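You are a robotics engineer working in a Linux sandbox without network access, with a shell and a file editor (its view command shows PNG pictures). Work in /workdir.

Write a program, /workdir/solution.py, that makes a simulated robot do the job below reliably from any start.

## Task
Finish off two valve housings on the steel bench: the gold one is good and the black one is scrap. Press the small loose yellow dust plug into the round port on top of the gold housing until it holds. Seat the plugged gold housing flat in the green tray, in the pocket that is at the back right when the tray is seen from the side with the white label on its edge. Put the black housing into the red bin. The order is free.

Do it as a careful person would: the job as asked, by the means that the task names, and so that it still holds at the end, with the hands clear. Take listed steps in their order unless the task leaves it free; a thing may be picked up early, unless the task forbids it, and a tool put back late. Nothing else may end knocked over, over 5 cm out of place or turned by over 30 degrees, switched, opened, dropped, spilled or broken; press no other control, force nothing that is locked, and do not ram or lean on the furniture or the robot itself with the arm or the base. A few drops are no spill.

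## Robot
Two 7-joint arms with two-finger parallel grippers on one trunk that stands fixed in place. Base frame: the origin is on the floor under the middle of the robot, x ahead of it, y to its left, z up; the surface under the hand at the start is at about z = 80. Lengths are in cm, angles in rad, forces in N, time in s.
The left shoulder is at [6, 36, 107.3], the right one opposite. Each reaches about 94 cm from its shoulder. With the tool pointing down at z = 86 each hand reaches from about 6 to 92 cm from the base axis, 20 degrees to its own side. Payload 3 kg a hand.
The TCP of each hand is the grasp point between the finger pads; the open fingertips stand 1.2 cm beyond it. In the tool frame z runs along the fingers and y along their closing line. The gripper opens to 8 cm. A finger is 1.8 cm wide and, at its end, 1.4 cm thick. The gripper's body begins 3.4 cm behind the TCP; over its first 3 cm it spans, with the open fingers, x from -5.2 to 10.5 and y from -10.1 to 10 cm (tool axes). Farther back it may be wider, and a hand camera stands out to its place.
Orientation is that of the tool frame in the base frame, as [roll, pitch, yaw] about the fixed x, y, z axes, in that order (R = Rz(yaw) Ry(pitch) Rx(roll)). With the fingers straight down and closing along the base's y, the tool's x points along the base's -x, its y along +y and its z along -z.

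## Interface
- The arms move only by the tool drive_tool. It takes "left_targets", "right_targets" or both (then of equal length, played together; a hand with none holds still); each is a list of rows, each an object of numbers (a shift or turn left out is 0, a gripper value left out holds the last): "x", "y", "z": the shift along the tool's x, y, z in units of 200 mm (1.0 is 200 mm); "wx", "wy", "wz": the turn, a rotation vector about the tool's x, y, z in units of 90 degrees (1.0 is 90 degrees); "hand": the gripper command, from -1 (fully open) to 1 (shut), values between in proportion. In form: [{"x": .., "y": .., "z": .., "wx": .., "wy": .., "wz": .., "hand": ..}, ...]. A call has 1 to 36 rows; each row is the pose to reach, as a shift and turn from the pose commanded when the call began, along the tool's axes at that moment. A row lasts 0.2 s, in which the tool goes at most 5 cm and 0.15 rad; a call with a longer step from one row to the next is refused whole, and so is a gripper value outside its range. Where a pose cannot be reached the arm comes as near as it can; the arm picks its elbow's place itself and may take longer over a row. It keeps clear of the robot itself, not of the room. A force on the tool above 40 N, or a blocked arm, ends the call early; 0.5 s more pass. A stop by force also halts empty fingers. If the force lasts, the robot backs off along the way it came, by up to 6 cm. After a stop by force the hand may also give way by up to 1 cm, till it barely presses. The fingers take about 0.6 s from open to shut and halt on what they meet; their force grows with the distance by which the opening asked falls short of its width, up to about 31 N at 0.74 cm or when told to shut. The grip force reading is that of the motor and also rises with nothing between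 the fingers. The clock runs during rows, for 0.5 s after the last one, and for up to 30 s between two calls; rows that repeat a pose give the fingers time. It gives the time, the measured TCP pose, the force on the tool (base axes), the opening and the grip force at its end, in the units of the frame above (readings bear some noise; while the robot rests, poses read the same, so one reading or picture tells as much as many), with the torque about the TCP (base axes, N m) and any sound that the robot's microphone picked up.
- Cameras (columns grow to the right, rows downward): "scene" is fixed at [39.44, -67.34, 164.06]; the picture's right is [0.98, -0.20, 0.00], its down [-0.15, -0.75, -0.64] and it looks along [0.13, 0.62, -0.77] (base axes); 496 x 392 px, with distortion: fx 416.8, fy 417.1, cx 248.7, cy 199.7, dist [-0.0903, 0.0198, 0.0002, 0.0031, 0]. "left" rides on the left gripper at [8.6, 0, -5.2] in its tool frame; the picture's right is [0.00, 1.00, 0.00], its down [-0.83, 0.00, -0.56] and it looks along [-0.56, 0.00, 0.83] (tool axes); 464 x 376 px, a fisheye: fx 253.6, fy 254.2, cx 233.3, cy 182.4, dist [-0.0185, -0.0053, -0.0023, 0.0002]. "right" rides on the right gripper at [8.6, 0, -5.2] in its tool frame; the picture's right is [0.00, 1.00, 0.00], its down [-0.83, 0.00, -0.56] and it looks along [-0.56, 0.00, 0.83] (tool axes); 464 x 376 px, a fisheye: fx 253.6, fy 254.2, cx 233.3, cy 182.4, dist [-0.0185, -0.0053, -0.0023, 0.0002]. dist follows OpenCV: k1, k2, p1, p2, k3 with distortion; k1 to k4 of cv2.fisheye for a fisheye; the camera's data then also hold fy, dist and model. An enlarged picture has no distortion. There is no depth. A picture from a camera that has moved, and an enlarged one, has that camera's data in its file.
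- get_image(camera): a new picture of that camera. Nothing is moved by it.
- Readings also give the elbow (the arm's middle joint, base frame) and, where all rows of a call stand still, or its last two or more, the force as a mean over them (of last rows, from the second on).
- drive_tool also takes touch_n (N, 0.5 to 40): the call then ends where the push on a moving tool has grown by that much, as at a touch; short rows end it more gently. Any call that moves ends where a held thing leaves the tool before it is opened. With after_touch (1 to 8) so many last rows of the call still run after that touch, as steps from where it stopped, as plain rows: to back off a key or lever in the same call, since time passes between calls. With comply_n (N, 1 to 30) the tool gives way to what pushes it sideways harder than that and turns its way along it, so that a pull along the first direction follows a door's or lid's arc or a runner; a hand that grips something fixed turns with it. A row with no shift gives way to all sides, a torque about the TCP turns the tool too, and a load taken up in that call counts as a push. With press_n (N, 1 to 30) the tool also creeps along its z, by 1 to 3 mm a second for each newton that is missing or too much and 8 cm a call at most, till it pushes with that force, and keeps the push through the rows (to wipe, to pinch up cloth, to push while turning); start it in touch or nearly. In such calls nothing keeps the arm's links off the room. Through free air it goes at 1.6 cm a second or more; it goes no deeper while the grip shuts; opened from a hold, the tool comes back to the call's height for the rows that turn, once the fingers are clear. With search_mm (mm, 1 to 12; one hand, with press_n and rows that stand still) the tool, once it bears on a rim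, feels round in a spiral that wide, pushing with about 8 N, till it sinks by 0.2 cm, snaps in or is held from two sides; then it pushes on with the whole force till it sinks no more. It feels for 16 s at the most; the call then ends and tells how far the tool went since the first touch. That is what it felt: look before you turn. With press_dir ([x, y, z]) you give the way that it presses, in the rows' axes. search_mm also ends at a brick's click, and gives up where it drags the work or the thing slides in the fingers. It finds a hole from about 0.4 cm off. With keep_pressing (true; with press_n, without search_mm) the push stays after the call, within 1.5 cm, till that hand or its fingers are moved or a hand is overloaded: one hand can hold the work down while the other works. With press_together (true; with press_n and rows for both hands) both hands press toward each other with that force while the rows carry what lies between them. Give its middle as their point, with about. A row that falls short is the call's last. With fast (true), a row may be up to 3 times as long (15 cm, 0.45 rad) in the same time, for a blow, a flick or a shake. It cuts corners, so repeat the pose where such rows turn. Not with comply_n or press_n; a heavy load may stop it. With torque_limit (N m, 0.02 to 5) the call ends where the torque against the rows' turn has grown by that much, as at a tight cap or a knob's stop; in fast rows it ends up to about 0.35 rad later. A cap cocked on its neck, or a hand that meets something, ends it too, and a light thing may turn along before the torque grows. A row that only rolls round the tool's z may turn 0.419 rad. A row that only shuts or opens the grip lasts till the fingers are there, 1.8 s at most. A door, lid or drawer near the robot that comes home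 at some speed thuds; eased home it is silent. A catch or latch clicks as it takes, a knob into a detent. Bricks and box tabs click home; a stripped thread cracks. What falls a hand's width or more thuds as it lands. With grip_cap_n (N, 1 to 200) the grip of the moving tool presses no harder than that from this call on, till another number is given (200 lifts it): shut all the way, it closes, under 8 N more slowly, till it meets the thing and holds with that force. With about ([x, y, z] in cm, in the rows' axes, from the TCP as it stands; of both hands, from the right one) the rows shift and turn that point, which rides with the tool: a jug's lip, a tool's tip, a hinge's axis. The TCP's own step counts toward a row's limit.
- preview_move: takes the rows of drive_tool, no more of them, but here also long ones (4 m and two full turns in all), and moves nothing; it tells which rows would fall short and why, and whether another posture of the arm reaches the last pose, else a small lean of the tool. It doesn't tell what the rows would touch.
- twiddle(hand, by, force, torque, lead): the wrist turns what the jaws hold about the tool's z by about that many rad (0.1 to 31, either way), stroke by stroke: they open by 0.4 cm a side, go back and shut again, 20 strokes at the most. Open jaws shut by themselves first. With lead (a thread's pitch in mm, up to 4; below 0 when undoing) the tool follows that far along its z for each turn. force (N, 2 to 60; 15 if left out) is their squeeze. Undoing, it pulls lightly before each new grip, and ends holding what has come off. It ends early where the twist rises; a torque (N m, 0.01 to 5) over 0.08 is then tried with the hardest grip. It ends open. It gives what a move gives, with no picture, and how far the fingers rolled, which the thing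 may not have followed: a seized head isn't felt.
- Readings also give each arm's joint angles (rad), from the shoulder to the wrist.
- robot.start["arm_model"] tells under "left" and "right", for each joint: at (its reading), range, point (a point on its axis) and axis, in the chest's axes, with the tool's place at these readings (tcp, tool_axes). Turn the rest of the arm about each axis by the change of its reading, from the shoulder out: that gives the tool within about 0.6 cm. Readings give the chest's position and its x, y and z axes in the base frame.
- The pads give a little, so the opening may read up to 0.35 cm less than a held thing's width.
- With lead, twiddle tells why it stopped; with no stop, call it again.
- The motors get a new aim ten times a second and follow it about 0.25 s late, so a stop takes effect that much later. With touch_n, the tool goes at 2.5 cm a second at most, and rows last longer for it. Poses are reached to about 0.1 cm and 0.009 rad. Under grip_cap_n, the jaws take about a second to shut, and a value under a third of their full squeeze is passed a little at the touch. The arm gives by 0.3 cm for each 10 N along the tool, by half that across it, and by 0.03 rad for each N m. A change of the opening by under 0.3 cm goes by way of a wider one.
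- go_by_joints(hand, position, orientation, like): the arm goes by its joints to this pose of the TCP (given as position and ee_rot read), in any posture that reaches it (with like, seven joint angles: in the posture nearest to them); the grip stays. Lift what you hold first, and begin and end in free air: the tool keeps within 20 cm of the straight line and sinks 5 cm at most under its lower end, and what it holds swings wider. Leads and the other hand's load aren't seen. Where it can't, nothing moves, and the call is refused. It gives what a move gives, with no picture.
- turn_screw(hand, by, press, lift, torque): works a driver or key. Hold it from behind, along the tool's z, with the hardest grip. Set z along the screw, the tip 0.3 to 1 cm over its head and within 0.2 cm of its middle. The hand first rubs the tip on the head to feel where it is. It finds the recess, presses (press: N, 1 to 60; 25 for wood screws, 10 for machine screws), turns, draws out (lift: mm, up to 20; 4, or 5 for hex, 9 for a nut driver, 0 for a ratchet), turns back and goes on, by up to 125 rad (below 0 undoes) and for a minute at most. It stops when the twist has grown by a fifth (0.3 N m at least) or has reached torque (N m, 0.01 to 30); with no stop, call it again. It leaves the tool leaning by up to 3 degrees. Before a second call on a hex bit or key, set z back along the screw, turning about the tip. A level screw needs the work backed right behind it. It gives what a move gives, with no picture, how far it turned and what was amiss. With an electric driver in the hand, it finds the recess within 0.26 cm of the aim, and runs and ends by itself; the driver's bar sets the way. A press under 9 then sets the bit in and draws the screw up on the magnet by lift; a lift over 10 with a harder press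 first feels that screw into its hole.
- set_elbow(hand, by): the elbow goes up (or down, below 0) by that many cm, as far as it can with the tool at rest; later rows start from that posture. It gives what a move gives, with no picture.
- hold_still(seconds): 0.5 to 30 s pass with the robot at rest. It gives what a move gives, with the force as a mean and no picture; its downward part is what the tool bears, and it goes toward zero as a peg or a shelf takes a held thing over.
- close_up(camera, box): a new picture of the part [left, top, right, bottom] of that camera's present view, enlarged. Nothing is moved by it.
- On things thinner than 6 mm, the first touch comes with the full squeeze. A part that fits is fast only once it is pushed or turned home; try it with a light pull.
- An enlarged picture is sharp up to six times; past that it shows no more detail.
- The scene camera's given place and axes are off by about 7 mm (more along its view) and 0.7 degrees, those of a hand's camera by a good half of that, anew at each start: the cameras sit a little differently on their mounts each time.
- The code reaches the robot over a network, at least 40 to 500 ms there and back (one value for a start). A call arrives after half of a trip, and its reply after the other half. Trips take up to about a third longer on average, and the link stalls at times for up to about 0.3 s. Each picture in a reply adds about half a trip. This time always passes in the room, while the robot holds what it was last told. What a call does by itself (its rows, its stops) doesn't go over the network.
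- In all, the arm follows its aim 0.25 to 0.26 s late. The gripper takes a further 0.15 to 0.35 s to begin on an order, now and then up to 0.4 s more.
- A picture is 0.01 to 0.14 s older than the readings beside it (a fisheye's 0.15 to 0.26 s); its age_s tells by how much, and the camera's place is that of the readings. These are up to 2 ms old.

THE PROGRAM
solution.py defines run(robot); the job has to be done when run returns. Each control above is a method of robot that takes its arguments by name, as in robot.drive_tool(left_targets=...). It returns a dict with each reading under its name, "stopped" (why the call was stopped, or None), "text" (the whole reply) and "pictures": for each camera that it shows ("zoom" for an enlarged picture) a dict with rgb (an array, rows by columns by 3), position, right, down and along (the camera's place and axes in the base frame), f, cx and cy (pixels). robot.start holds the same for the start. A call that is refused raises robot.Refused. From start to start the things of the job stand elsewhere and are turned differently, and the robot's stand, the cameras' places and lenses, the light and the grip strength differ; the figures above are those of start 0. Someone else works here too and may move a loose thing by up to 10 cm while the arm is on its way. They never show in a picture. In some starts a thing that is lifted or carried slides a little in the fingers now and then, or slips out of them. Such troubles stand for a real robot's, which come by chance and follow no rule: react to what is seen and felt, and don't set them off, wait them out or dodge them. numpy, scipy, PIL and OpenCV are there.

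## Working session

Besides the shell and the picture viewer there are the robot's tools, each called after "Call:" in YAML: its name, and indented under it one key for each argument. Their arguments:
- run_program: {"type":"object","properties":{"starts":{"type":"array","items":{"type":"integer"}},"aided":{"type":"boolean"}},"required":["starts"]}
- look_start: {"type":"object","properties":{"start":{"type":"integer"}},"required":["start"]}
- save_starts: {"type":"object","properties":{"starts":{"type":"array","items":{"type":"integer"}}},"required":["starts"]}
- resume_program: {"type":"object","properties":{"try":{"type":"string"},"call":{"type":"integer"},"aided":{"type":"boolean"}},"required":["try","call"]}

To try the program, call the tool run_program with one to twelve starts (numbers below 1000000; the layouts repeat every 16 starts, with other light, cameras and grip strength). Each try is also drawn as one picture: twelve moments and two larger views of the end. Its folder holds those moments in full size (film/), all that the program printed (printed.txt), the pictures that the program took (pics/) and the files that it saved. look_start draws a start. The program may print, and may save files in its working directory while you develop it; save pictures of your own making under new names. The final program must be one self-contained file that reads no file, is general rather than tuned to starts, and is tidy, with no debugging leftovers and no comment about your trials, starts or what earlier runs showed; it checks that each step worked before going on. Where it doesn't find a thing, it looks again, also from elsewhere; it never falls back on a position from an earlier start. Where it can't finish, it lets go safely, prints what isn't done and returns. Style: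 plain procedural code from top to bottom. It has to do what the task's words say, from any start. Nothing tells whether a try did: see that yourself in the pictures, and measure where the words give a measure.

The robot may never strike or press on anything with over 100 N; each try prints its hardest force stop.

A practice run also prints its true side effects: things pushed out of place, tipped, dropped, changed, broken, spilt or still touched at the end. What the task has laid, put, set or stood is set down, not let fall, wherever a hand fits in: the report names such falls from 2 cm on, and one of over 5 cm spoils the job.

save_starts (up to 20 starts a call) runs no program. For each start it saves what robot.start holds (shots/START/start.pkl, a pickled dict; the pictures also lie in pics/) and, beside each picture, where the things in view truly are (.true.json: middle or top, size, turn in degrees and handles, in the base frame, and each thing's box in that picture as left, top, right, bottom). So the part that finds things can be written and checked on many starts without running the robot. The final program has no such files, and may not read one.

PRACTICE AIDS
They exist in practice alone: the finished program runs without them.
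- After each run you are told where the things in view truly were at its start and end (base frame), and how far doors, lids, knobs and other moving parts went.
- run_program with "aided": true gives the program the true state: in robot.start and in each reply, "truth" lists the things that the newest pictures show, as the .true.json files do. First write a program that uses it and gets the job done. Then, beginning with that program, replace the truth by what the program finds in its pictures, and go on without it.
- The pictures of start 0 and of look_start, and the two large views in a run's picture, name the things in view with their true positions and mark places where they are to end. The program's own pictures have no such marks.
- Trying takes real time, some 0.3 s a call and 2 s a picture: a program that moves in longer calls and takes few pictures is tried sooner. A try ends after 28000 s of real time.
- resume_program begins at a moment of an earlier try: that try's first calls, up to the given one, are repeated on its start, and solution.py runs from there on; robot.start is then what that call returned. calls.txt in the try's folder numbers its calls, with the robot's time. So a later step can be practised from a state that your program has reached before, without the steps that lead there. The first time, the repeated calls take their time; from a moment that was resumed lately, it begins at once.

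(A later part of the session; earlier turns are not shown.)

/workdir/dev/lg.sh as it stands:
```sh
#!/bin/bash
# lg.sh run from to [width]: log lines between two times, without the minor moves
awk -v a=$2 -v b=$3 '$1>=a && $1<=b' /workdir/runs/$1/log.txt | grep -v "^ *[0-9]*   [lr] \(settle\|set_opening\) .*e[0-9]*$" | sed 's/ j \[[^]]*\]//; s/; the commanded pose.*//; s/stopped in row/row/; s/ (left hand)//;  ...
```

```bash
cd /workdir; dev/lg.sh 030_start60 283 1200 175 | grep -v " travel [0-9]* \[[^!]*$\| spot tray\| rise [^!]*$\| grasp 3\| spot \| confirm \|go_to_lookout" | cut -c1-200
```

```text
  283 #49 measure plug [51.58 6.26 83.22][129 0 0] S0.00 err[0 -0.1 0] T(-159.0,0)  
  283 PRINT Could not find the plug this time: the plug is nowhere to be seen
  297   l feel 11 [50.3 10.9 83.6 -72.5 0.1 -0.1] w 0.41 e7
  302   l feel 20 [52.8 3.3 83.6 -72.5 0.1 -0.1] w 0.41 e8
  317 #51 measure gold [51.81 6.17 81.03][108 0 0] S0.99 err[-0.1 -0.1 -0.1] T(108.0,0)  
  333 LOOK None
  341 #54 measure plug [55.33 1.77 80.66][-69 86 -180] S0.87 err[-0.1 -0.1 0] T(-159.0,93)  
  354   l feel 10 [51.8 6.2 82.6 -72.2 -0.2 0.1] w 5.15 e3
  360   l squeeze 4 [51.7 6.2 82.2 -72.2 -0.2 0.1] w 2.76 e3
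  368   l feel 20 [56 13.7 82.5 -148.9 0.1 0.3] w 2.76 F [0 0 -2] e6 !! row 13: TOUCH
  382 #58 measure gold [55.95 13.59 80.99][31 0 0] S1.00 err[-0.1 -0.1 -0.1] T(31.0,0)  
  390 #61 measure plug [55.33 1.77 80.69][-69 86 180] S0.91 err[-0.1 -0.1 0] T(-159.0,93)  
  404   l feel 18 [54.6 1.6 82.8 -165.2 -7.1 0] w 0.0 e10 !! row 15: TOUCH
  406   l drag_clear 17 [55 -1.9 81.4 -165.3 -7.1 0.1] w 1.43 e10 !! stops so far: 1, the hardest at 40 N !! row 9: the force on the tool passed its limit at 40 N (the reading
  407   l rise 4 [55 -1.9 86.3 -165.2 -7.1 0.1] w 0.01 e10 !! stops so far: 1, the hardest at 40 N
  409   l set_opening 2 [55 -1.9 86.3 -165.3 -7.1 0.1] w 1.57 e10 !! stops so far: 1, the hardest at 40 N
  410   l rise 4 [55 -1.9 91.3 -165.2 -7.1 0.1] w 1.57 e9 !! stops so far: 1, the hardest at 40 N
  412   l set_opening 2 [55 -1.9 91.3 -165.2 -7.1 0.1] w 7.96 e9 !! stops so far: 1, the hardest at 40 N
  417   l travel 20 [55 7.3 108.7 -38.1 10.1 0] w 7.96 e2 !! stops so far: 1, the hardest at 40 N
  419   l travel 8 [55 10 114 0.1 14.9 0.2] w 7.96 e1 !! stops so far: 1, the hardest at 40 N
  422   l travel 10 [56.5 20.9 93.9 -34 -9.9 0.1] w 7.96 e1 !! stops so far: 1, the hardest at 40 N
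  422 #63 measure gold [55.94 13.58 81.01][31 0 0] S1.00 err[-0.1 -0.1 -0.1] T(31.0,0)  
  426   l travel 10 [55 10.1 114 0 15.2 0.2] w 7.96 e1 !! stops so far: 1, the hardest at 40 N
  430   l travel 12 [57.7 8.4 93.7 -44.8 -10.1 0] w 7.96 e3 !! stops so far: 1, the hardest at 40 N
  430 #66 measure plug [55.9 1.37 80.67][-72 86 -180] S0.78 err[-0.1 -0.1 0] T(-160.0,93)  
  433   l set_opening 2 [57.7 8.4 93.7 -44.8 -10 0] w 7.96 e3 !! stops so far: 1, the hardest at 40 N
  435   l travel 6 [56 13.5 86.7 -58.9 0.2 0.1] w 7.96 F [1 0 -2] e4 !! stops so far: 1, the hardest at 40 N
  439   l feel 10 [55.9 13.6 82.5 -58.9 0.2 0.1] w 7.96 e5 !! stops so far: 1, the hardest at 40 N
  441   l settle 3 [55.9 13.7 82.3 -58.9 0.2 0.1] w 7.96 e5 !! stops so far: 1, the hardest at 40 N
  442   l set_opening 2 [55.9 13.7 82.3 -58.9 0.2 0.1] w 6.68 e5 !! stops so far: 1, the hardest at 40 N
  443   l squeeze 4 [55.9 13.7 82.3 -58.9 0.1 0] w 5.94 e5 !! stops so far: 1, the hardest at 40 N
  445   l rise 4 [55.9 13.7 84.9 -58.9 0.2 0.1] w 5.94 F [0 0 -2] e4 !! stops so far: 1, the hardest at 40 N
  448   l travel 10 [55.9 13.7 84.8 -108.7 0.1 0.2] w 5.94 e7 !! stops so far: 1, the hardest at 40 N
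  451   l feel 20 [56 13.8 82.3 -108.6 0.1 0.2] w 5.94 e7 !! stops so far: 1, the hardest at 40 N !! row 15: TOUCH
  453   l set_opening 2 [55.9 13.7 82.3 -108.6 0.1 0.2] w 7.51 e7 !! stops so far: 1, the hardest at 40 N
  454   l rise 4 [55.8 13.7 87.2 -108.6 0.1 0.2] w 7.51 e6 !! stops so far: 1, the hardest at 40 N
  458   l travel 19 [54.8 10 114 -0.1 14.8 0.1] w 7.51 e2 !! stops so far: 1, the hardest at 40 N
  463   l travel 10 [56.4 21 94 -34.1 -9.8 0] w 7.51 e1 !! stops so far: 1, the hardest at 40 N
  463 #70 measure gold [55.86 13.58 81.01][-19 0 0] S1.00 err[0 -0.1 -0.1] T(-19.0,0)  
  467   l travel 10 [55 10 114.2 -0.1 15.1 0.1] w 7.51 e1 !! stops so far: 1, the hardest at 40 N
  472   l travel 12 [57.8 8.5 93.6 -44.8 -9.9 -0.1] w 7.51 e1 !! stops so far: 1, the hardest at 40 N
  472 #73 measure plug [55.88 1.36 80.67][-69 86 -180] S0.87 err[-0.1 -0.1 0] T(-160.0,93)  
  480   l travel 19 [55.2 1.2 86.6 -165.1 -6.9 -0.2] w 7.51 e7 !! stops so far: 1, the hardest at 40 N
  481   l set_opening 2 [55.2 1.2 86.6 -165 -6.9 -0.2] w 0.0 e7 !! stops so far: 1, the hardest at 40 N
  485   l feel 18 [55.2 1.2 82.8 -165 -6.9 -0.2] w 0.0 e8 !! stops so far: 1, the hardest at 40 N !! row 15: TOUCH
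  488   l drag_clear 17 [55.6 -3.4 81.4 -165 -7.1 0.1] w 0.0 e8 !! stops so far: 2, the hardest at 40 N !! row 12: the force on the tool passed its limit at 40 N (the readings
  489   l rise 4 [55.5 -3.4 86.3 -165 -7.1 0.1] w 0.0 e8 !! stops so far: 2, the hardest at 40 N
  490   l set_opening 2 [55.5 -3.4 86.3 -165 -7.1 0.1] w 1.58 e8 !! stops so far: 2, the hardest at 40 N
  492   l rise 4 [55.5 -3.4 91.3 -165 -7.1 0.1] w 1.58 e7 !! stops so far: 2, the hardest at 40 N
  494   l set_opening 2 [55.5 -3.4 91.3 -165 -7.1 0.1] w 8.01 e7 !! stops so far: 2, the hardest at 40 N
  498   l travel 20 [55.1 7.4 109.5 -32.9 10.5 -0.1] w 8.01 e1 !! stops so far: 2, the hardest at 40 N
  500   l travel 7 [55 9.9 114 0 15 0.1] w 8.01 e1 !! stops so far: 2, the hardest at 40 N
  504   l travel 10 [56.4 20.8 94 -34 -10 0.1] w 8.01 e1 !! stops so far: 2, the hardest at 40 N
  504 #75 measure gold [55.85 13.58 81][-19 0 0] S1.00 err[-0.1 -0.1 -0.1] T(-19.0,0)  
  507   l travel 10 [54.9 10 114 -0.3 14.9 0.1] w 8.01 e1 !! stops so far: 2, the hardest at 40 N
  512   l travel 12 [58.4 7.2 93.7 -45.3 -10 0.1] w 8.01 e2 !! stops so far: 2, the hardest at 40 N
  512 #78 measure plug [56.39 0.15 80.69][-72 86 -180] S0.76 err[-0.1 -0.2 0] T(-161.0,93)  
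  516   l set_opening 2 [58.4 7.2 93.7 -45.2 -10 0.1] w 5.17 e2 !! stops so far: 2, the hardest at 40 N
  518   l travel 7 [55.8 13.6 86.7 -19 0 -0.3] w 5.17 e2 !! stops so far: 2, the hardest at 40 N
  522   l feel 10 [55.8 13.6 82.5 -19 0 -0.3] w 5.17 e2 !! stops so far: 2, the hardest at 40 N
  523   l settle 3 [55.8 13.6 82.3 -19 0 -0.3] w 5.17 e2 !! stops so far: 2, the hardest at 40 N
  524   l set_opening 2 [55.8 13.6 82.3 -19 -0.5 -0.1] w 3.5 e2 !! stops so far: 2, the hardest at 40 N
  526   l squeeze 4 [55.8 13.6 82.3 -19 -0.5 -0.1] w 2.79 e2 !! stops so far: 2, the hardest at 40 N
  528   l rise 4 [55.8 13.6 84.8 -19 -0.5 -0.1] w 2.79 e2 !! stops so far: 2, the hardest at 40 N
  529   l travel 4 [55.9 13.7 84.7 -29 -0.4 -0.2] w 2.79 e2 !! stops so far: 2, the hardest at 40 N
  532   l feel 20 [55.9 13.8 82.3 -29 -0.5 -0.1] w 2.79 e2 !! stops so far: 2, the hardest at 40 N !! row 14: TOUCH
  534   l set_opening 2 [55.9 13.8 82.3 -29 -0.5 -0.2] w 4.38 e2 !! stops so far: 2, the hardest at 40 N
  535   l rise 4 [55.9 13.7 87.3 -29 -0.5 -0.1] w 4.38 e2 !! stops so far: 2, the hardest at 40 N
  536   l set_opening 2 [55.9 13.7 87.3 -29 -0.5 -0.1] w 7.96 e2 !! stops so far: 2, the hardest at 40 N
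  539   l travel 9 [55.1 10 114 -0.3 14.9 0.2] w 7.96 e1 !! stops so far: 2, the hardest at 40 N
  542   l travel 10 [56.4 21 93.9 -34.4 -9.8 -0.1] w 7.96 e1 !! stops so far: 2, the hardest at 40 N
  542 #82 measure gold [55.84 13.61 81.02][-30 0 0] S1.00 err[-0.1 -0.2 -0.1] T(-30.0,0)  
  546   l travel 10 [55 10 114 -0.2 14.9 -0.1] w 7.96 e0 !! stops so far: 2, the hardest at 40 N
  551   l travel 12 [58.3 7.2 93.7 -45.6 -10 0] w 7.96 e2 !! stops so far: 2, the hardest at 40 N
  551 #85 measure plug [56.36 0.14 80.66][-71 86 -180] S0.78 err[-0.1 -0.2 0] T(-161.0,93)  
  559   l travel 17 [55.6 -0.2 86.5 -150.2 -7.1 0.3] w 7.96 e8 !! stops so far: 2, the hardest at 40 N
  560   l set_opening 2 [55.6 -0.2 86.5 -150.2 -7.1 0.3] w 0.0 e8 !! stops so far: 2, the hardest at 40 N
  564   l feel 18 [55.6 -0.3 82.8 -150.2 -7.1 0.3] w 0.0 e9 !! stops so far: 2, the hardest at 40 N !! row 15: TOUCH
  566   l drag_clear 17 [55.9 -4.2 81.4 -150.2 -7 0.4] w 0.0 e9 !! stops so far: 3, the hardest at 40 N !! row 11: the force on the tool passed its limit at 40 N (the readings
  568   l rise 4 [55.9 -4.2 86.4 -150.2 -7 0.3] w 0.0 e8 !! stops so far: 3, the hardest at 40 N
  569   l set_opening 2 [55.9 -4.2 86.3 -150.2 -7 0.3] w 1.57 e8 !! stops so far: 3, the hardest at 40 N
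  571   l rise 4 [55.9 -4.2 91.3 -150.2 -7 0.3] w 1.57 e8 !! stops so far: 3, the hardest at 40 N
  572   l set_opening 2 [55.9 -4.2 91.3 -150.2 -7 0.3] w 7.96 F [2 0 0] e8 !! stops so far: 3, the hardest at 40 N
  577   l travel 20 [55.1 8.2 111 -19.5 12.1 0.3] w 7.96 e1 !! stops so far: 3, the hardest at 40 N
  579   l travel 5 [55.1 10.1 114 0 15.1 0.1] w 7.96 e1 !! stops so far: 3, the hardest at 40 N
  582   l travel 10 [56.5 20.9 93.9 -34.1 -10.1 0.1] w 7.96 e1 !! stops so far: 3, the hardest at 40 N
  582 #87 measure gold [55.83 13.61 81.04][-30 0 0] S1.00 err[-0.1 -0.2 -0.1] T(-30.0,0)  
  586   l travel 10 [55 10.1 114.1 0 15 0.2] w 7.96 e1 !! stops so far: 3, the hardest at 40 N
  590   l travel 12 [58.1 7.2 93.6 -45.5 -10.3 0.1] w 7.96 e3 !! stops so far: 3, the hardest at 40 N
  590 #90 measure plug [56.18 0.1 80.66][-64 86 180] S0.85 err[-0.1 -0.1 0] T(-153.0,93)  
  594   l set_opening 2 [58.1 7.2 93.6 -45.5 -10.3 0.1] w 7.96 e3 !! stops so far: 3, the hardest at 40 N
  598   l travel 19 [56 13.7 86.8 60.3 7.1 0] w 7.96 e1 !! stops so far: 3, the hardest at 40 N
  602   l feel 10 [56 13.7 82.5 60.2 7 0] w 7.96 e1 !! stops so far: 3, the hardest at 40 N
  603   l settle 3 [56 13.7 82.4 60.2 7 0] w 7.96 e1 !! stops so far: 3, the hardest at 40 N
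  605   l set_opening 2 [56 13.7 82.4 60.2 7 0] w 6.7 e1 !! stops so far: 3, the hardest at 40 N
  607   l squeeze 4 [56 13.7 82.3 60.3 7 -0.1] w 5.98 e1 !! stops so far: 3, the hardest at 40 N
  608   l rise 4 [56 13.7 84.9 60.3 7 -0.1] w 5.98 e0 !! stops so far: 3, the hardest at 40 N
  611   l travel 10 [56.1 13.7 84.7 11.3 7 0] w 5.98 e2 !! stops so far: 3, the hardest at 40 N
  615   l feel 20 [56.1 13.7 82.3 11.3 7 0] w 5.98 e2 !! stops so far: 3, the hardest at 40 N !! row 15: TOUCH
  616   l set_opening 2 [56.1 13.7 82.3 11.3 7 0] w 7.51 e2 !! stops so far: 3, the hardest at 40 N
  618   l rise 4 [56.1 13.8 87.3 11.3 7 0] w 7.51 e2 !! stops so far: 3, the hardest at 40 N
  620   l travel 9 [54.8 10 114.1 -0.2 14.9 0.1] w 7.51 e1 !! stops so far: 3, the hardest at 40 N
  624   l travel 10 [56.6 20.9 93.9 -34.4 -10.1 0.1] w 7.51 e1 !! stops so far: 3, the hardest at 40 N
  624 #94 measure gold [56.02 13.57 81.02][102 0 0] S1.00 err[-0.1 -0.1 -0.1] T(-78.0,0)  
  627   l travel 10 [55 10 114 -0.1 15 -0.1] w 7.51 e1 !! stops so far: 3, the hardest at 40 N
  632   l travel 12 [58.1 7.1 93.7 -45.7 -10.1 -0.1] w 7.51 e2 !! stops so far: 3, the hardest at 40 N
  632 #97 measure plug [56.2 0.08 80.64][-64 86 180] S0.85 err[-0.1 -0.1 -0.1] T(-153.0,93)  
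  639   l travel 17 [55.5 -0.3 86.5 -150.2 -7 0.1] w 7.51 e8 !! stops so far: 3, the hardest at 40 N
  641   l set_opening 2 [55.5 -0.3 86.5 -150.2 -7 0] w 0.0 e8 !! stops so far: 3, the hardest at 40 N
  645   l feel 18 [55.6 -0.2 82.8 -150.2 -7 0] w 0.0 e9 !! stops so far: 3, the hardest at 40 N !! row 15: TOUCH
  648   l drag_clear 17 [56 -5.1 81.3 -150 -6.8 0.2] w 0.03 F [0 0 2] e9 !! stops so far: 4, the hardest at 40 N !! row 12: the force on the tool passed its limit at 40 N (the
  649   l rise 4 [56.1 -5 86.3 -150 -6.8 0.1] w 0.0 e8 !! stops so far: 4, the hardest at 40 N
  650   l set_opening 2 [56.1 -5 86.3 -150 -6.8 0.2] w 1.6 e8 !! stops so far: 4, the hardest at 40 N
  652   l rise 4 [56.2 -4.9 91.3 -150 -6.9 0.2] w 1.6 e8 !! stops so far: 4, the hardest at 40 N
  654   l set_opening 2 [56.2 -4.9 91.3 -150 -6.9 0.2] w 7.98 e8 !! stops so far: 4, the hardest at 40 N
  658   l travel 20 [55.2 8.3 111 -19.5 12.1 0.1] w 7.98 e1 !! stops so far: 4, the hardest at 40 N
  660   l travel 5 [55.1 10.1 113.9 -0.1 14.9 0.2] w 7.98 e1 !! stops so far: 4, the hardest at 40 N
  663   l travel 10 [56.6 20.8 93.9 -34.1 -10.1 -0.1] w 7.98 e1 !! stops so far: 4, the hardest at 40 N
  663 #99 measure gold [56.01 13.55 81.01][101 0 0] S1.00 err[-0.1 -0.1 -0.1] T(-78.0,0)  
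  667   l travel 10 [55.1 10.1 114.1 0 15.1 0] w 7.98 e1 !! stops so far: 4, the hardest at 40 N
  672   l travel 12 [58.6 6.8 93.6 -45.7 -10.2 0.2] w 7.98 e3 !! stops so far: 4, the hardest at 40 N
  672 #102 measure plug [56.51 -0.31 80.66][-63 86 180] S0.84 err[-0.1 -0.1 0] T(-152.0,93)  
  675   l set_opening 2 [58.6 6.8 93.6 -45.7 -10.1 0.2] w 7.98 e3 !! stops so far: 4, the hardest at 40 N
  679   l travel 20 [56 13.6 86.6 -168.4 0.1 -0.2] w 7.98 e7 !! stops so far: 4, the hardest at 40 N
  683   l feel 10 [56 13.6 82.5 -168.9 0.1 -0.2] w 7.98 e8 !! stops so far: 4, the hardest at 40 N
  685   l settle 3 [56.1 13.6 82.3 -168.9 0.1 -0.2] w 7.98 e8 !! stops so far: 4, the hardest at 40 N
  686   l set_opening 2 [56.1 13.6 82.3 -168.9 0.1 -0.2] w 6.65 e8 !! stops so far: 4, the hardest at 40 N
  688   l squeeze 4 [56.1 13.6 82.3 -168.9 0 -0.1] w 5.96 e8 !! stops so far: 4, the hardest at 40 N
  689   l rise 4 [56.2 13.6 84.9 -168.9 0.1 -0.1] w 5.96 e7 !! stops so far: 4, the hardest at 40 N
  691   l travel 6 [55.9 13.6 84.8 -188.9 0.2 0] w 5.96 F [0 0 -2] e8 !! stops so far: 4, the hardest at 40 N
  694   l feel 20 [55.9 13.7 82.3 -188.9 0.1 -0.1] w 5.96 e9 !! stops so far: 4, the hardest at 40 N !! row 14: TOUCH
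  696   l set_opening 2 [55.9 13.7 82.3 -188.9 0.1 -0.1] w 7.57 e9 !! stops so far: 4, the hardest at 40 N
  697   l rise 4 [55.9 13.7 87.3 -188.9 0.1 -0.1] w 7.57 e8 !! stops so far: 4, the hardest at 40 N
  702   l travel 20 [55.3 11 106.4 -54.1 10.8 -0.1] w 7.57 e2 !! stops so far: 4, the hardest at 40 N
  704   l travel 10 [55 10.1 114 -0.1 15 0.1] w 7.57 e1 !! stops so far: 4, the hardest at 40 N
  709   l travel 10 [56.4 21 94 -33.9 -9.9 0.1] w 7.57 e0 !! stops so far: 4, the hardest at 40 N
  709 #106 measure gold [55.91 13.54 81.02][81 0 0] S1.00 err[-0.1 -0.2 -0.1] T(-99.0,0)  
  713   l travel 10 [55 10 114.1 0 14.9 0] w 7.57 e1 !! stops so far: 4, the hardest at 40 N
  717   l travel 12 [58.5 6.9 93.7 -45.7 -9.9 -0.1] w 7.57 e2 !! stops so far: 4, the hardest at 40 N
  717 #109 measure plug [56.51 -0.29 80.66][-63 86 180] S0.86 err[-0.1 -0.1 0] T(-152.0,93)  
  724   l travel 17 [55.9 -0.7 86.5 -150 -6.9 0.1] w 7.57 e7 !! stops so far: 4, the hardest at 40 N
  726   l set_opening 2 [55.9 -0.7 86.6 -150 -6.9 0.1] w 0.01 e7 !! stops so far: 4, the hardest at 40 N
  730   l feel 18 [56 -0.8 82.8 -150 -6.9 0.1] w 0.01 e8 !! stops so far: 4, the hardest at 40 N !! row 16: TOUCH
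  733   l drag_clear 17 [56.2 -5.1 81.3 -149.9 -6.8 0.2] w 0.01 e8 !! stops so far: 5, the hardest at 40 N !! row 11: the force on the tool passed its limit at 40 N (the readi
  734   l rise 4 [56.3 -5 86.3 -149.9 -6.8 0.2] w 0.01 e8 !! stops so far: 5, the hardest at 40 N
  735   l set_opening 2 [56.3 -5 86.3 -149.9 -6.8 0.2] w 1.58 e8 !! stops so far: 5, the hardest at 40 N
  737   l rise 4 [56.3 -4.9 91.3 -149.9 -6.8 0.2] w 1.58 e7 !! stops so far: 5, the hardest at 40 N
  738   l set_opening 2 [56.3 -4.9 91.3 -149.9 -6.8 0.2] w 8.01 e7 !! stops so far: 5, the hardest at 40 N
  743   l travel 20 [55.1 8 111 -19.3 12.2 0] w 8.01 e1 !! stops so far: 5, the hardest at 40 N
  744   l travel 5 [55 10 114.1 0 14.8 0] w 8.01 e1 !! stops so far: 5, the hardest at 40 N
< truncated lines 151-193 >
... 856   l set_opening 2 [54.3 12.8 82.3 30.1 0 0.1] w 3.45 e0 !! stops so far: 5, the hardest at 40 N
  858   l squeeze 4 [54.3 12.8 82.3 30 0 0.1] w 2.73 e0 !! stops so far: 5, the hardest at 40 N
  859   l rise 4 [54.3 12.7 84.9 30.1 0 0.1] w 2.73 e0 !! stops so far: 5, the hardest at 40 N
  863   l travel 18 [55.1 15.2 84.8 -60.4 0.2 -0.1] w 0.02 e3 !! stops so far: 5, the hardest at 40 N !! row 16: the held thing left the tool
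  863 PRINT Could not press the plug into the gold housing this time: the gold housing slipped out of the fingers
  864   l set_opening 2 [55.1 15.1 84.8 -60.5 0.2 0] w 1.6 e3 !! stops so far: 5, the hardest at 40 N
  866   l rise 4 [55.2 15.1 89.7 -60.5 0.2 0] w 1.6 e2 !! stops so far: 5, the hardest at 40 N
  867   l set_opening 2 [55.2 15 89.7 -60.5 0.2 0] w 8.01 e2 !! stops so far: 5, the hardest at 40 N
  871   l travel 13 [54.9 10 114 0.1 14.9 0] w 8.01 e1 !! stops so far: 5, the hardest at 40 N
  874   l travel 11 [56.8 19.8 94 -35.5 -9.8 -0.1] w 8.01 e1 !! stops so far: 5, the hardest at 40 N
  874 #130 measure gold [55.99 12.42 80.99][-16 0 0] S1.00 err[-0.1 -0.2 -0.1] T(164.0,0)  
  878   l travel 11 [55 10 114 -0.2 15 0] w 8.01 e1 !! stops so far: 5, the hardest at 40 N
  882   l travel 12 [59.3 5 93.7 -46.8 -9.9 0.1] w 8.01 e3 !! stops so far: 5, the hardest at 40 N
  882 #133 measure plug [57.15 -2.02 80.67][-66 86 180] S0.98 err[-0.1 -0.1 0] T(-138.0,93)  
  889   l travel 15 [56.6 -2.6 86.6 -135.1 -7.1 0.1] w 8.01 e9 !! stops so far: 5, the hardest at 40 N
  891   l set_opening 2 [56.6 -2.6 86.6 -135.1 -7.1 0.1] w 0.0 e9 !! stops so far: 5, the hardest at 40 N
  895   l feel 18 [56.7 -2.6 82.8 -135.1 -7.1 0.1] w 0.0 e9 !! stops so far: 5, the hardest at 40 N !! row 16: TOUCH
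  897   l drag_clear 17 [56.7 -6.9 81.3 -135 -6.9 0.2] w 1.39 F [-2 1 3] e9 !! stops so far: 6, the hardest at 40 N !! row 11: the force on the tool passed its limit at 40 N (
  899   l rise 4 [56.8 -6.9 86.3 -135 -6.9 0.2] w 0.01 e9 !! stops so far: 6, the hardest at 40 N
  900   l set_opening 2 [56.8 -6.9 86.3 -135 -6.9 0.2] w 1.59 e9 !! stops so far: 6, the hardest at 40 N
  902   l rise 4 [56.8 -6.8 91.3 -135 -6.9 0.2] w 1.59 e8 !! stops so far: 6, the hardest at 40 N
  903   l set_opening 2 [56.8 -6.8 91.3 -135 -6.9 0.2] w 7.96 e8 !! stops so far: 6, the hardest at 40 N
  908   l travel 23 [55 10.1 113.9 0.1 15.1 0] w 7.96 e1 !! stops so far: 6, the hardest at 40 N
  912   l travel 11 [56.7 19.8 93.8 -35.1 -9.9 0.2] w 7.96 e1 !! stops so far: 6, the hardest at 40 N
  912 #135 measure gold [55.99 12.43 81.03][-16 0 0] S1.00 err[-0.1 -0.2 -0.1] T(164.0,0)  
  916   l travel 11 [55 10 114 -0.1 15 0.1] w 7.96 e1 !! stops so far: 6, the hardest at 40 N
  920   l travel 12 [58.9 5.2 93.6 -47 -10.2 -0.1] w 7.96 e3 !! stops so far: 6, the hardest at 40 N
  920 #138 measure plug [56.72 -1.95 80.66][-64 86 180] S0.98 err[-0.1 -0.2 0] T(17.0,93)  
  923   l set_opening 2 [58.9 5.2 93.6 -47 -10.2 -0.1] w 5.14 e3 !! stops so far: 6, the hardest at 40 N
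  926   l travel 9 [58 11.8 86.9 -16.4 6.9 -0.1] w 5.14 e2 !! stops so far: 6, the hardest at 40 N
  930   l feel 10 [58 11.8 82.6 -16.4 6.9 -0.1] w 5.14 e3 !! stops so far: 6, the hardest at 40 N
  931   l settle 3 [57.9 11.9 82.3 -16.4 6.9 -0.1] w 5.14 e3 !! stops so far: 6, the hardest at 40 N
  932   l set_opening 2 [57.9 11.9 82.3 -16.5 7.1 0.3] w 3.45 e3 !! stops so far: 6, the hardest at 40 N
  934   l squeeze 4 [58 11.9 82.4 -16.5 7.1 0.3] w 2.76 e3 !! stops so far: 6, the hardest at 40 N
  936   l rise 4 [58 11.8 85 -16.5 7.1 0.3] w 2.76 e2 !! stops so far: 6, the hardest at 40 N
  937   l travel 4 [57.7 12.7 84.8 -29.3 7 0.3] w 2.76 e3 !! stops so far: 6, the hardest at 40 N
  941   l feel 20 [57.7 12.8 82.4 -29.3 7 0.3] w 2.76 e3 !! stops so far: 6, the hardest at 40 N !! row 15: TOUCH
  942   l set_opening 2 [57.7 12.8 82.4 -29.3 7 0.3] w 4.37 e3 !! stops so far: 6, the hardest at 40 N
  944   l rise 4 [57.7 12.7 87.4 -29.3 6.9 0.3] w 4.37 e3 !! stops so far: 6, the hardest at 40 N
  945   l set_opening 2 [57.7 12.7 87.4 -29.3 7 0.3] w 7.96 e3 !! stops so far: 6, the hardest at 40 N
  947   l travel 9 [55.1 10 114.1 0.1 15.2 0.3] w 7.96 e1 !! stops so far: 6, the hardest at 40 N
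  951   l travel 10 [56.4 20.9 94 -33.9 -9.9 0.1] w 7.96 e0 !! stops so far: 6, the hardest at 40 N
  951 #142 measure gold [55.86 13.58 80.97][-30 0 0] S1.00 err[0 -0.1 -0.1] T(151.0,0)  
  954   l travel 10 [55.1 10 114 0.1 15.2 0.2] w 7.96 e1 !! stops so far: 6, the hardest at 40 N
  959   l travel 12 [58.8 5.1 93.6 -46.6 -10.1 0.2] w 7.96 e3 !! stops so far: 6, the hardest at 40 N
  959 #145 measure plug [56.71 -1.95 80.69][-64 86 180] S0.99 err[-0.1 -0.2 0] T(17.0,93)  
  965   l travel 12 [57.1 -1.9 86.7 15.3 -21 0.2] w 7.96 e2 !! stops so far: 6, the hardest at 40 N
  967   l set_opening 2 [57.1 -1.9 86.7 15.3 -21 0.3] w 0.01 e2 !! stops so far: 6, the hardest at 40 N
  970   l feel 18 [57.1 -1.9 83.1 15.3 -21 0.2] w 0.01 e3 !! stops so far: 6, the hardest at 40 N !! row 14: TOUCH
  974   l drag_clear 17 [57.5 -8.8 83.1 15.3 -21.2 0.1] w 0.01 F [0 2 6] e2 !! stops so far: 6, the hardest at 40 N
  976   l rise 4 [57.5 -8.8 87.8 15.2 -20.8 0] w 0.01 e2 !! stops so far: 6, the hardest at 40 N
  977   l set_opening 2 [57.5 -8.8 87.8 15.2 -20.8 0] w 1.62 e2 !! stops so far: 6, the hardest at 40 N
  979   l rise 4 [57.5 -8.8 92.6 15.2 -20.4 0.1] w 1.62 e1 !! stops so far: 6, the hardest at 40 N
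  981   l set_opening 2 [57.5 -8.8 92.6 15.2 -20.4 0.1] w 7.99 e1 !! stops so far: 6, the hardest at 40 N
  983   l travel 10 [55.2 10 113.9 -0.3 15.1 0.2] w 7.99 e0 !! stops so far: 6, the hardest at 40 N
  987   l travel 10 [56.5 21 93.8 -34.2 -9.6 0.4] w 7.99 e1 !! stops so far: 6, the hardest at 40 N
  987 #147 measure gold [55.81 13.58 81.03][-30 0 0] S1.00 err[-0.1 -0.1 -0.1] T(151.0,0)  
  990   l travel 10 [55.2 10 113.8 -0.4 15.4 0.1] w 7.99 e0 !! stops so far: 6, the hardest at 40 N
  995   l travel 12 [56.2 3.9 93.6 -49.2 -9.9 0.3] w 7.99 e0 !! stops so far: 6, the hardest at 40 N
  995 #151 measure plug [53.98 -2.98 80.65][-76 86 180] S0.98 err[-0.1 -0.2 0] T(-167.0,93)  
  998   l set_opening 2 [56.2 3.9 93.6 -49.2 -9.9 0.3] w 3.55 e0 !! stops so far: 6, the hardest at 40 N
 1001   l travel 9 [53.6 -1.8 86 -75.9 -31.8 0.4] w 3.55 e9 !! stops so far: 6, the hardest at 40 N
 1005   l feel 10 [53.7 -1.9 82 -75.4 -31.8 0.4] w 3.55 e11 !! stops so far: 6, the hardest at 40 N
 1006   l settle 3 [53.7 -1.9 81.7 -75.4 -31.8 0.4] w 3.55 e12 !! stops so far: 6, the hardest at 40 N
 1008   l set_opening 2 [53.7 -1.9 81.7 -75.4 -31.8 0.4] w 1.87 e12 !! stops so far: 6, the hardest at 40 N
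 1010   l squeeze 4 [53.7 -1.9 81.7 -75.4 -31.8 0.4] w 1.34 e12 !! stops so far: 6, the hardest at 40 N
 1012   l rise 4 [53.6 -1.9 84.2 -75.4 -31.8 0.4] w 1.34 e10 !! stops so far: 6, the hardest at 40 N
 1012 #154 measure_load plug [53.76 -3.19 83.27][-75 83 180] S1.00 err[-0.1 -0.3 0.1] T(-166.0,92)  inhand [-0.58 -0.13 1.45][1 -65 178]
 1016   l travel 20 [56 9.8 85.8 -121.8 48.5 1.5] w 1.34 e2 !! stops so far: 6, the hardest at 40 N
 1018   l travel 6 [56.5 12.2 86 -131 64.5 1.8] w 1.34 e3 !! stops so far: 6, the hardest at 40 N
 1018 #156 measure_load plug [57 12.98 84.87][50 -4 0] S0.00 err[-0.2 0 -0.2] T(149.0,4)  inhand [-0.64 -0.13 1.37][1 -61 179]
 1018 PRINT Could not press the plug into the gold housing this time: the plug is not where it was in the fingers
 1023   l travel 20 [54.3 0.6 84.8 -85.1 -13.8 0.9] w 1.34 e3 !! stops so far: 6, the hardest at 40 N
 1025   l travel 6 [53.8 -1.8 84.2 -75.9 -29.1 0.9] w 1.34 e8 !! stops so far: 6, the hardest at 40 N
 1028   l feel 20 [53.8 -1.8 81.7 -76 -29.1 0.9] w 1.34 e9 !! stops so far: 6, the hardest at 40 N !! row 15: TOUCH
 1030   l set_opening 2 [53.8 -1.8 81.7 -76 -29.1 0.9] w 2.93 e9 !! stops so far: 6, the hardest at 40 N
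 1031   l rise 4 [53.6 -1.8 86.8 -76 -29.1 0.9] w 2.93 e7 !! stops so far: 6, the hardest at 40 N
 1033   l set_opening 2 [53.7 -1.8 86.8 -76 -29.1 0.9] w 8.0 e7 !! stops so far: 6, the hardest at 40 N
 1037   l travel 19 [54.9 10.1 114 0.1 14.8 0.2] w 8.0 e0 !! stops so far: 6, the hardest at 40 N
 1041   l travel 10 [56.4 21.1 94 -33.8 -10 0.1] w 8.0 e0 !! stops so far: 6, the hardest at 40 N
 1041 #158 measure gold [55.86 13.56 81][-30 0 0] S1.00 err[0 -0.1 -0.1] T(151.0,0)  
 1044   l travel 10 [55 10.1 114 0 15 0.2] w 8.0 e0 !! stops so far: 6, the hardest at 40 N
 1049   l travel 12 [56.3 4.1 93.6 -48.8 -10 0] w 8.0 e0 !! stops so far: 6, the hardest at 40 N
 1049 #161 measure plug [53.91 -2.85 80.69][-77 86 180] S1.00 err[-0.1 -0.1 0] T(-167.0,93)  
 1055   l set_opening 2 [56.3 4.1 93.6 -48.8 -10 0] w 3.71 e0 !! stops so far: 6, the hardest at 40 N
 1058   l travel 9 [53.7 -1.8 86.1 -76.9 -32 -0.3] w 3.71 e10 !! stops so far: 6, the hardest at 40 N
 1063   l feel 10 [53.7 -1.8 82 -76.4 -32 -0.3] w 3.59 e12 !! stops so far: 6, the hardest at 40 N
 1064   l settle 3 [53.7 -1.8 81.7 -76.4 -32 -0.3] w 3.59 e12 !! stops so far: 6, the hardest at 40 N
 1066   l set_opening 2 [53.7 -1.8 81.7 -76.4 -32 -0.3] w 1.84 e12 !! stops so far: 6, the hardest at 40 N
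 1068   l squeeze 4 [53.7 -1.8 81.7 -76.4 -32 -0.3] w 1.32 e12 !! stops so far: 6, the hardest at 40 N
 1070   l rise 4 [53.7 -1.8 84.3 -76.4 -32 -0.3] w 1.32 e11 !! stops so far: 6, the hardest at 40 N
 1070 #164 measure_load plug [53.86 -2.94 83.37][-77 84 179] S1.00 err[-0.1 -0.1 0.1] T(-166.0,93)  inhand [-0.47 -0.13 1.38][-1 -64 -180]
 1075   l travel 20 [56 9.7 85.8 -120.7 46.8 0] w 0.05 e2 !! stops so far: 6, the hardest at 40 N !! row 20: the held thing left the tool
 1075 PRINT Could not press the plug into the gold housing this time: the plug slipped out of the fingers
 1076   l set_opening 2 [56 9.7 85.8 -120.7 46.7 0] w 1.65 e2 !! stops so far: 6, the hardest at 40 N
 1078   l rise 4 [56 9.8 90.8 -120.7 46.7 0] w 1.65 e1 !! stops so far: 6, the hardest at 40 N
 1080   l set_opening 2 [56 9.8 90.8 -120.7 46.7 0] w 7.99 e1 !! stops so far: 6, the hardest at 40 N
 1085   l travel 23 [55 10 114 0.1 15.2 0.2] w 7.99 e1 !! stops so far: 6, the hardest at 40 N
 1090   l travel 10 [56.3 20.9 94.1 -34 -9.7 0] w 7.99 e0 !! stops so far: 6, the hardest at 40 N
 1090 #166 measure gold [55.85 13.58 81.05][-30 0 0] S1.00 err[-0.1 -0.1 -0.1] T(151.0,0)  
 1093   l travel 10 [55 10 114 0.1 15.1 0.1] w 7.99 e1 !! stops so far: 6, the hardest at 40 N
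 1098   l travel 20 [56.4 19 89.2 -94.7 -25 -0.2] w 7.99 e1 !! stops so far: 6, the hardest at 40 N
 1100   l travel 6 [58.6 18.2 89.3 -119.4 -24.9 0] w 7.99 e1 !! stops so far: 6, the hardest at 40 N
 1100 LOOK None
 1105   l travel 20 [55.3 10.7 111.8 -10.8 11.2 0] w 7.99 e1 !! stops so far: 6, the hardest at 40 N
 1106   l travel 4 [55 10 114 -0.1 15.2 0] w 7.99 e1 !! stops so far: 6, the hardest at 40 N
 1110   l travel 11 [56.8 16.2 93.6 -38.5 -10 0.1] w 7.99 e1 !! stops so far: 6, the hardest at 40 N
 1110 #169 measure plug [55.67 8.95 80.7][-79 86 -180] S1.00 err[-0.1 -0.1 0] T(-168.0,93)  
 1113   l set_opening 2 [56.8 16.1 93.7 -38.5 -10 0.1] w 7.99 e1 !! stops so far: 6, the hardest at 40 N
 1117   l travel 15 [55.8 13.6 86.7 -119.8 0.1 0.1] w 7.99 e2 !! stops so far: 6, the hardest at 40 N
 1121   l feel 10 [55.8 13.6 82.6 -119.7 0.1 0.1] w 7.99 e3 !! stops so far: 6, the hardest at 40 N
 1122   l settle 3 [55.8 13.6 82.3 -119.7 0.1 0.1] w 7.99 e2 !! stops so far: 6, the hardest at 40 N
 1124   l set_opening 2 [55.8 13.6 82.3 -119.7 0.1 0.1] w 6.65 e2 !! stops so far: 6, the hardest at 40 N
 1126   l squeeze 4 [55.8 13.7 82.3 -119.7 0.1 0.1] w 5.93 e2 !! stops so far: 6, the hardest at 40 N
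 1127   l rise 4 [55.8 13.6 84.9 -119.7 0.1 0.1] w 5.93 e2 !! stops so far: 6, the hardest at 40 N
 1132   l travel 23 [57.5 -16.6 84.8 -90.5 0 0] w 5.93 e3 !! stops so far: 6, the hardest at 40 N
 1136   l feel 20 [57.5 -16.7 82.5 -90.5 0 0.1] w 5.93 e3 !! stops so far: 6, the hardest at 40 N !! row 14: TOUCH
 1137   l set_opening 2 [57.5 -16.7 82.5 -90.5 0 0.1] w 7.56 e3 !! stops so far: 6, the hardest at 40 N
 1139   l rise 4 [57.4 -16.6 87.5 -90.5 0 0.1] w 7.56 e2 !! stops so far: 6, the hardest at 40 N
 1143   l travel 17 [55 9.9 114 0.1 15.2 -0.2] w 7.56 e0 !! stops so far: 6, the hardest at 40 N
 1147   l travel 13 [60.6 -10.2 93.9 -55.9 -9.8 -0.2] w 7.56 e2 !! stops so far: 6, the hardest at 40 N
 1147 #173 measure gold [57.47 -16.74 81.03][-1 0 0] S0.99 err[0 -0.1 -0.1] T(180.0,0)  
 1151   l travel 13 [54.9 10 113.9 0 15.1 0.1] w 7.56 e0 !! stops so far: 6, the hardest at 40 N
 1155   l travel 11 [56.8 16.3 93.7 -38.7 -10 -0.1] w 7.56 e0 !! stops so far: 6, the hardest at 40 N
 1155 #176 measure plug [55.71 8.95 80.7][-79 86 -180] S1.00 err[-0.1 -0.2 0] T(-168.0,93)  
 1158   l set_opening 2 [56.8 16.3 93.8 -38.7 -10 -0.1] w 3.55 e0 !! stops so far: 6, the hardest at 40 N
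 1161   l travel 11 [55.5 10.1 86.1 -79.1 -31.9 0] w 3.55 e3 !! stops so far: 6, the hardest at 40 N
 1165   l feel 10 [55.5 10.1 81.9 -78.6 -31.9 0] w 3.55 e5 !! stops so far: 6, the hardest at 40 N
 1166   l settle 3 [55.4 10.1 81.7 -77.6 -31.9 0] w 3.55 e5 !! stops so far: 6, the hardest at 40 N
 1167   l set_opening 2 [55.4 10.1 81.7 -77.6 -31.9 0] w 1.85 e5 !! stops so far: 6, the hardest at 40 N
 1170   l squeeze 4 [55.4 10.1 81.7 -77.6 -32 0] w 1.33 e5 !! stops so far: 6, the hardest at 40 N
 1172   l rise 4 [55.5 10.1 84.3 -77.6 -32 0] w 1.33 e4 !! stops so far: 6, the hardest at 40 N
 1172 #179 measure_load plug [55.58 8.92 83.3][-75 87 -177] S1.00 err[-0.1 -0.2 0] T(-169.0,92)  inhand [-0.45 -0.14 1.51][0 -61 180]
 1177   l travel 20 [57.1 -9.3 86 -136.8 34.7 0.1] w 1.28 e2 !! stops so far: 6, the hardest at 40 N
 1179   l travel 10 [57.7 -17.2 86 -160.4 60.8 0.2] w 1.28 e5 !! stops so far: 6, the hardest at 40 N
 1181   l press_plug 3 [57.8 -17 85.5 -160.9 60.8 0.2] w 1.28 e5 !! stops so far: 6, the hardest at 40 N
 1182   l settle 3 [57.8 -17 84.6 -160.9 60.8 0.2] w 1.28 e6 !! stops so far: 6, the hardest at 40 N
 1183   l press_plug 4 [55.1 -17.2 84.9 -160.9 60.8 0.2] w 1.28 e5 !! stops so far: 6, the hardest at 40 N
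 1186   l press_plug 3 [55.1 -17.2 84.8 -160.9 60.8 0.2] w 1.99 e5 !! stops so far: 6, the hardest at 40 N
 1186 DROP plug mode 2 [-2.67 -0.14 0.27] [55.1 -17.2 84.8]
 1187   l press_plug 3 [55.1 -17.2 84.8 -160.9 60.8 0.2] w 2.01 e5 !! stops so far: 6, the hardest at 40 N
 1187 PRINT Could not press the plug into the gold housing this time: TEST drop of the plug, mode 2
 1189   l set_opening 2 [55.1 -17.2 84.8 -160.9 60.8 0.2] w 3.63 e5 !! stops so far: 6, the hardest at 40 N
 1190   l rise 4 [55.1 -17.1 89.8 -160.9 60.8 0.2] w 3.63 e5 !! stops so far: 6, the hardest at 40 N
 1195   l travel 20 [49 21.1 107.2 -53.5 20 0.1] w 3.63 e2 !! stops so far: 6, the hardest at 40 N
 1198   l travel 12 [45.9 40.1 116 0 0 0] w 3.63 e12 !! stops so far: 6, the hardest at 40 N
 1198 PRINT Not done: press the plug into the gold housing; seat the gold housing in the tray
 1198 REAL 908 CPU 156
```

```bash
cd /workdir; grep -h -B2 "not where it was in the fingers\|too deep\|no longer where" runs/029_*/log.txt runs/030_*/log.txt | grep "#\|PRINT" | cut -c1-170; cat dev/pick.py | head -20
```

```text
  281 #50 measure_load plug [59.55 -9.36 83.37][28 84 3] S0.52 err[1 0.5 0] T(-75.0,92)  inhand [-0.06 -0.2 1][-1 -53 -178]
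  281 PRINT Could not press the plug into the gold housing this time: the plug is not where it was in the fingers
  488 #69 confirm gold [62.7 -6.85 81.1][-18 0 0] S1.00 err[0 0.2 0] T(-19.0,0)  
  488 PRINT Could not press the plug into the gold housing this time: the plug sits too deep between the fingers
  591 #85 confirm gold [47.78 13.75 81.05][106 0 0] S1.00 err[-0.1 0 0] T(107.0,0)  
  591 #86 measure_load plug [48.44 12.42 84.92][47 -4 0] S0.00 err[-0.1 0.1 -0.2] T(-1.0,0)  inhand [-0.52 -0.1 1.37][0 -55 -180]
  591 PRINT Could not press the plug into the gold housing this time: the plug is not where it was in the fingers
 1229 #167 confirm gold [52.6 0.56 81.11][106 0 0] S0.13 err[0.5 0.5 0] T(103.0,0)  
 1229 PRINT Could not press the plug into the gold housing this time: the gold housing is no longer where it was seen
 1018 #155 confirm gold [55.82 13.68 81.03][151 0 0] S1.00 err[-0.1 0 -0.1] T(151.0,0)  
 1018 #156 measure_load plug [57 12.98 84.87][50 -4 0] S0.00 err[-0.2 0 -0.2] T(149.0,4)  inhand [-0.64 -0.13 1.37][1 -61 179]
 1018 PRINT Could not press the plug into the gold housing this time: the plug is not where it was in the fingers
# usage: pick.py run:n,n,n run:n ...  -> view/a.jpg from the sheets
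import sys,cv2,numpy as np
ims=[]
for a in sys.argv[1:]:
    r,ns=a.split(':')
    for n in map(int,ns.split(',')):
        s=cv2.imread('/workdir/runs/%s/sheet%d.jpg'%(r,n//24)); k=n%24
        ims.append(s[k//6*310:k//6*310+310,k%6*310:k%6*310+310])
w=min(6,len(ims)); ims+=[ims[0]*0]*(-len(ims)%w)
cv2.imwrite('/workdir/view/a.jpg',np.vstack([np.hstack(ims[i:i+w]) for i in range(0,len(ims),w)]))
```

```bash
cd /workdir/dev; python3 pick.py 029_start49:50 030_start51:68,69 030_start54:86,167 030_start60:156; ./lg.sh 030_start51 470 500 160 | grep "#"; ./lg.sh 030_start54 1190 1230 200 | grep -v "travel\|rise" | cut -c1-200
```

```text
  470 #67 confirm plug [60.8 6.03 80.75][-110 86 -180] S1.00 err[0 0.1 0.1] T(-16.0,93)  
  477 #68 measure_load plug [60.89 6.47 83.47][73 89 6] S1.00 err[0.2 0.8 0] T(-24.0,91)  inhand [-0.1 -0.13 1.04][0 -57 -177]
  488 #69 confirm gold [62.7 -6.85 81.1][-18 0 0] S1.00 err[0 0.2 0] T(-19.0,0)  
 1190 #163 measure_load plug [48.99 14.9 83.55][-108 83 178] S1.00 err[-0.2 -0.1 0] T(-47.0,75)  inhand [-0.74 -0.11 1.3][0 -65 177]
 1201 #164 confirm gold [52.77 0.89 81.07][108 0 0] S1.00 err[-0.1 -0.1 0] T(108.0,0)  
 1203   l press_plug 3 [53.4 0.6 85.7 61.9 65.6 6.7] w 1.3 e4
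 1222   l press_plug 5 [53.3 0.6 83.6 60.2 66.3 7.1] w 1.13 F [-1 -2 9] e3 !! the left tool went since the first touch: [-0.25, 0.02, -0.65]
 1222 #165 confirm gold [52.6 1.1 81.05][106 0 0] S0.28 err[0.5 1.1 0] T(103.0,0)  
 1224   l plug_holds 3 [53.3 0.8 83.9 61.5 65.9 6.2] w 1.13 e3
 1224 #166 plug_holds gold [52.69 0.92 80.33][105 14 -10] S0.61 err[0.6 0.8 -0.8] T(103.0,0)  
 1226   l squeeze 4 [53.3 0.8 83.9 61.5 65.9 6.2] w 1.28 e3
 1229 #167 confirm gold [52.6 0.56 81.11][106 0 0] S0.13 err[0.5 0.5 0] T(103.0,0)  
 1229 PRINT Could not press the plug into the gold housing this time: the gold housing is no longer where it was seen
```

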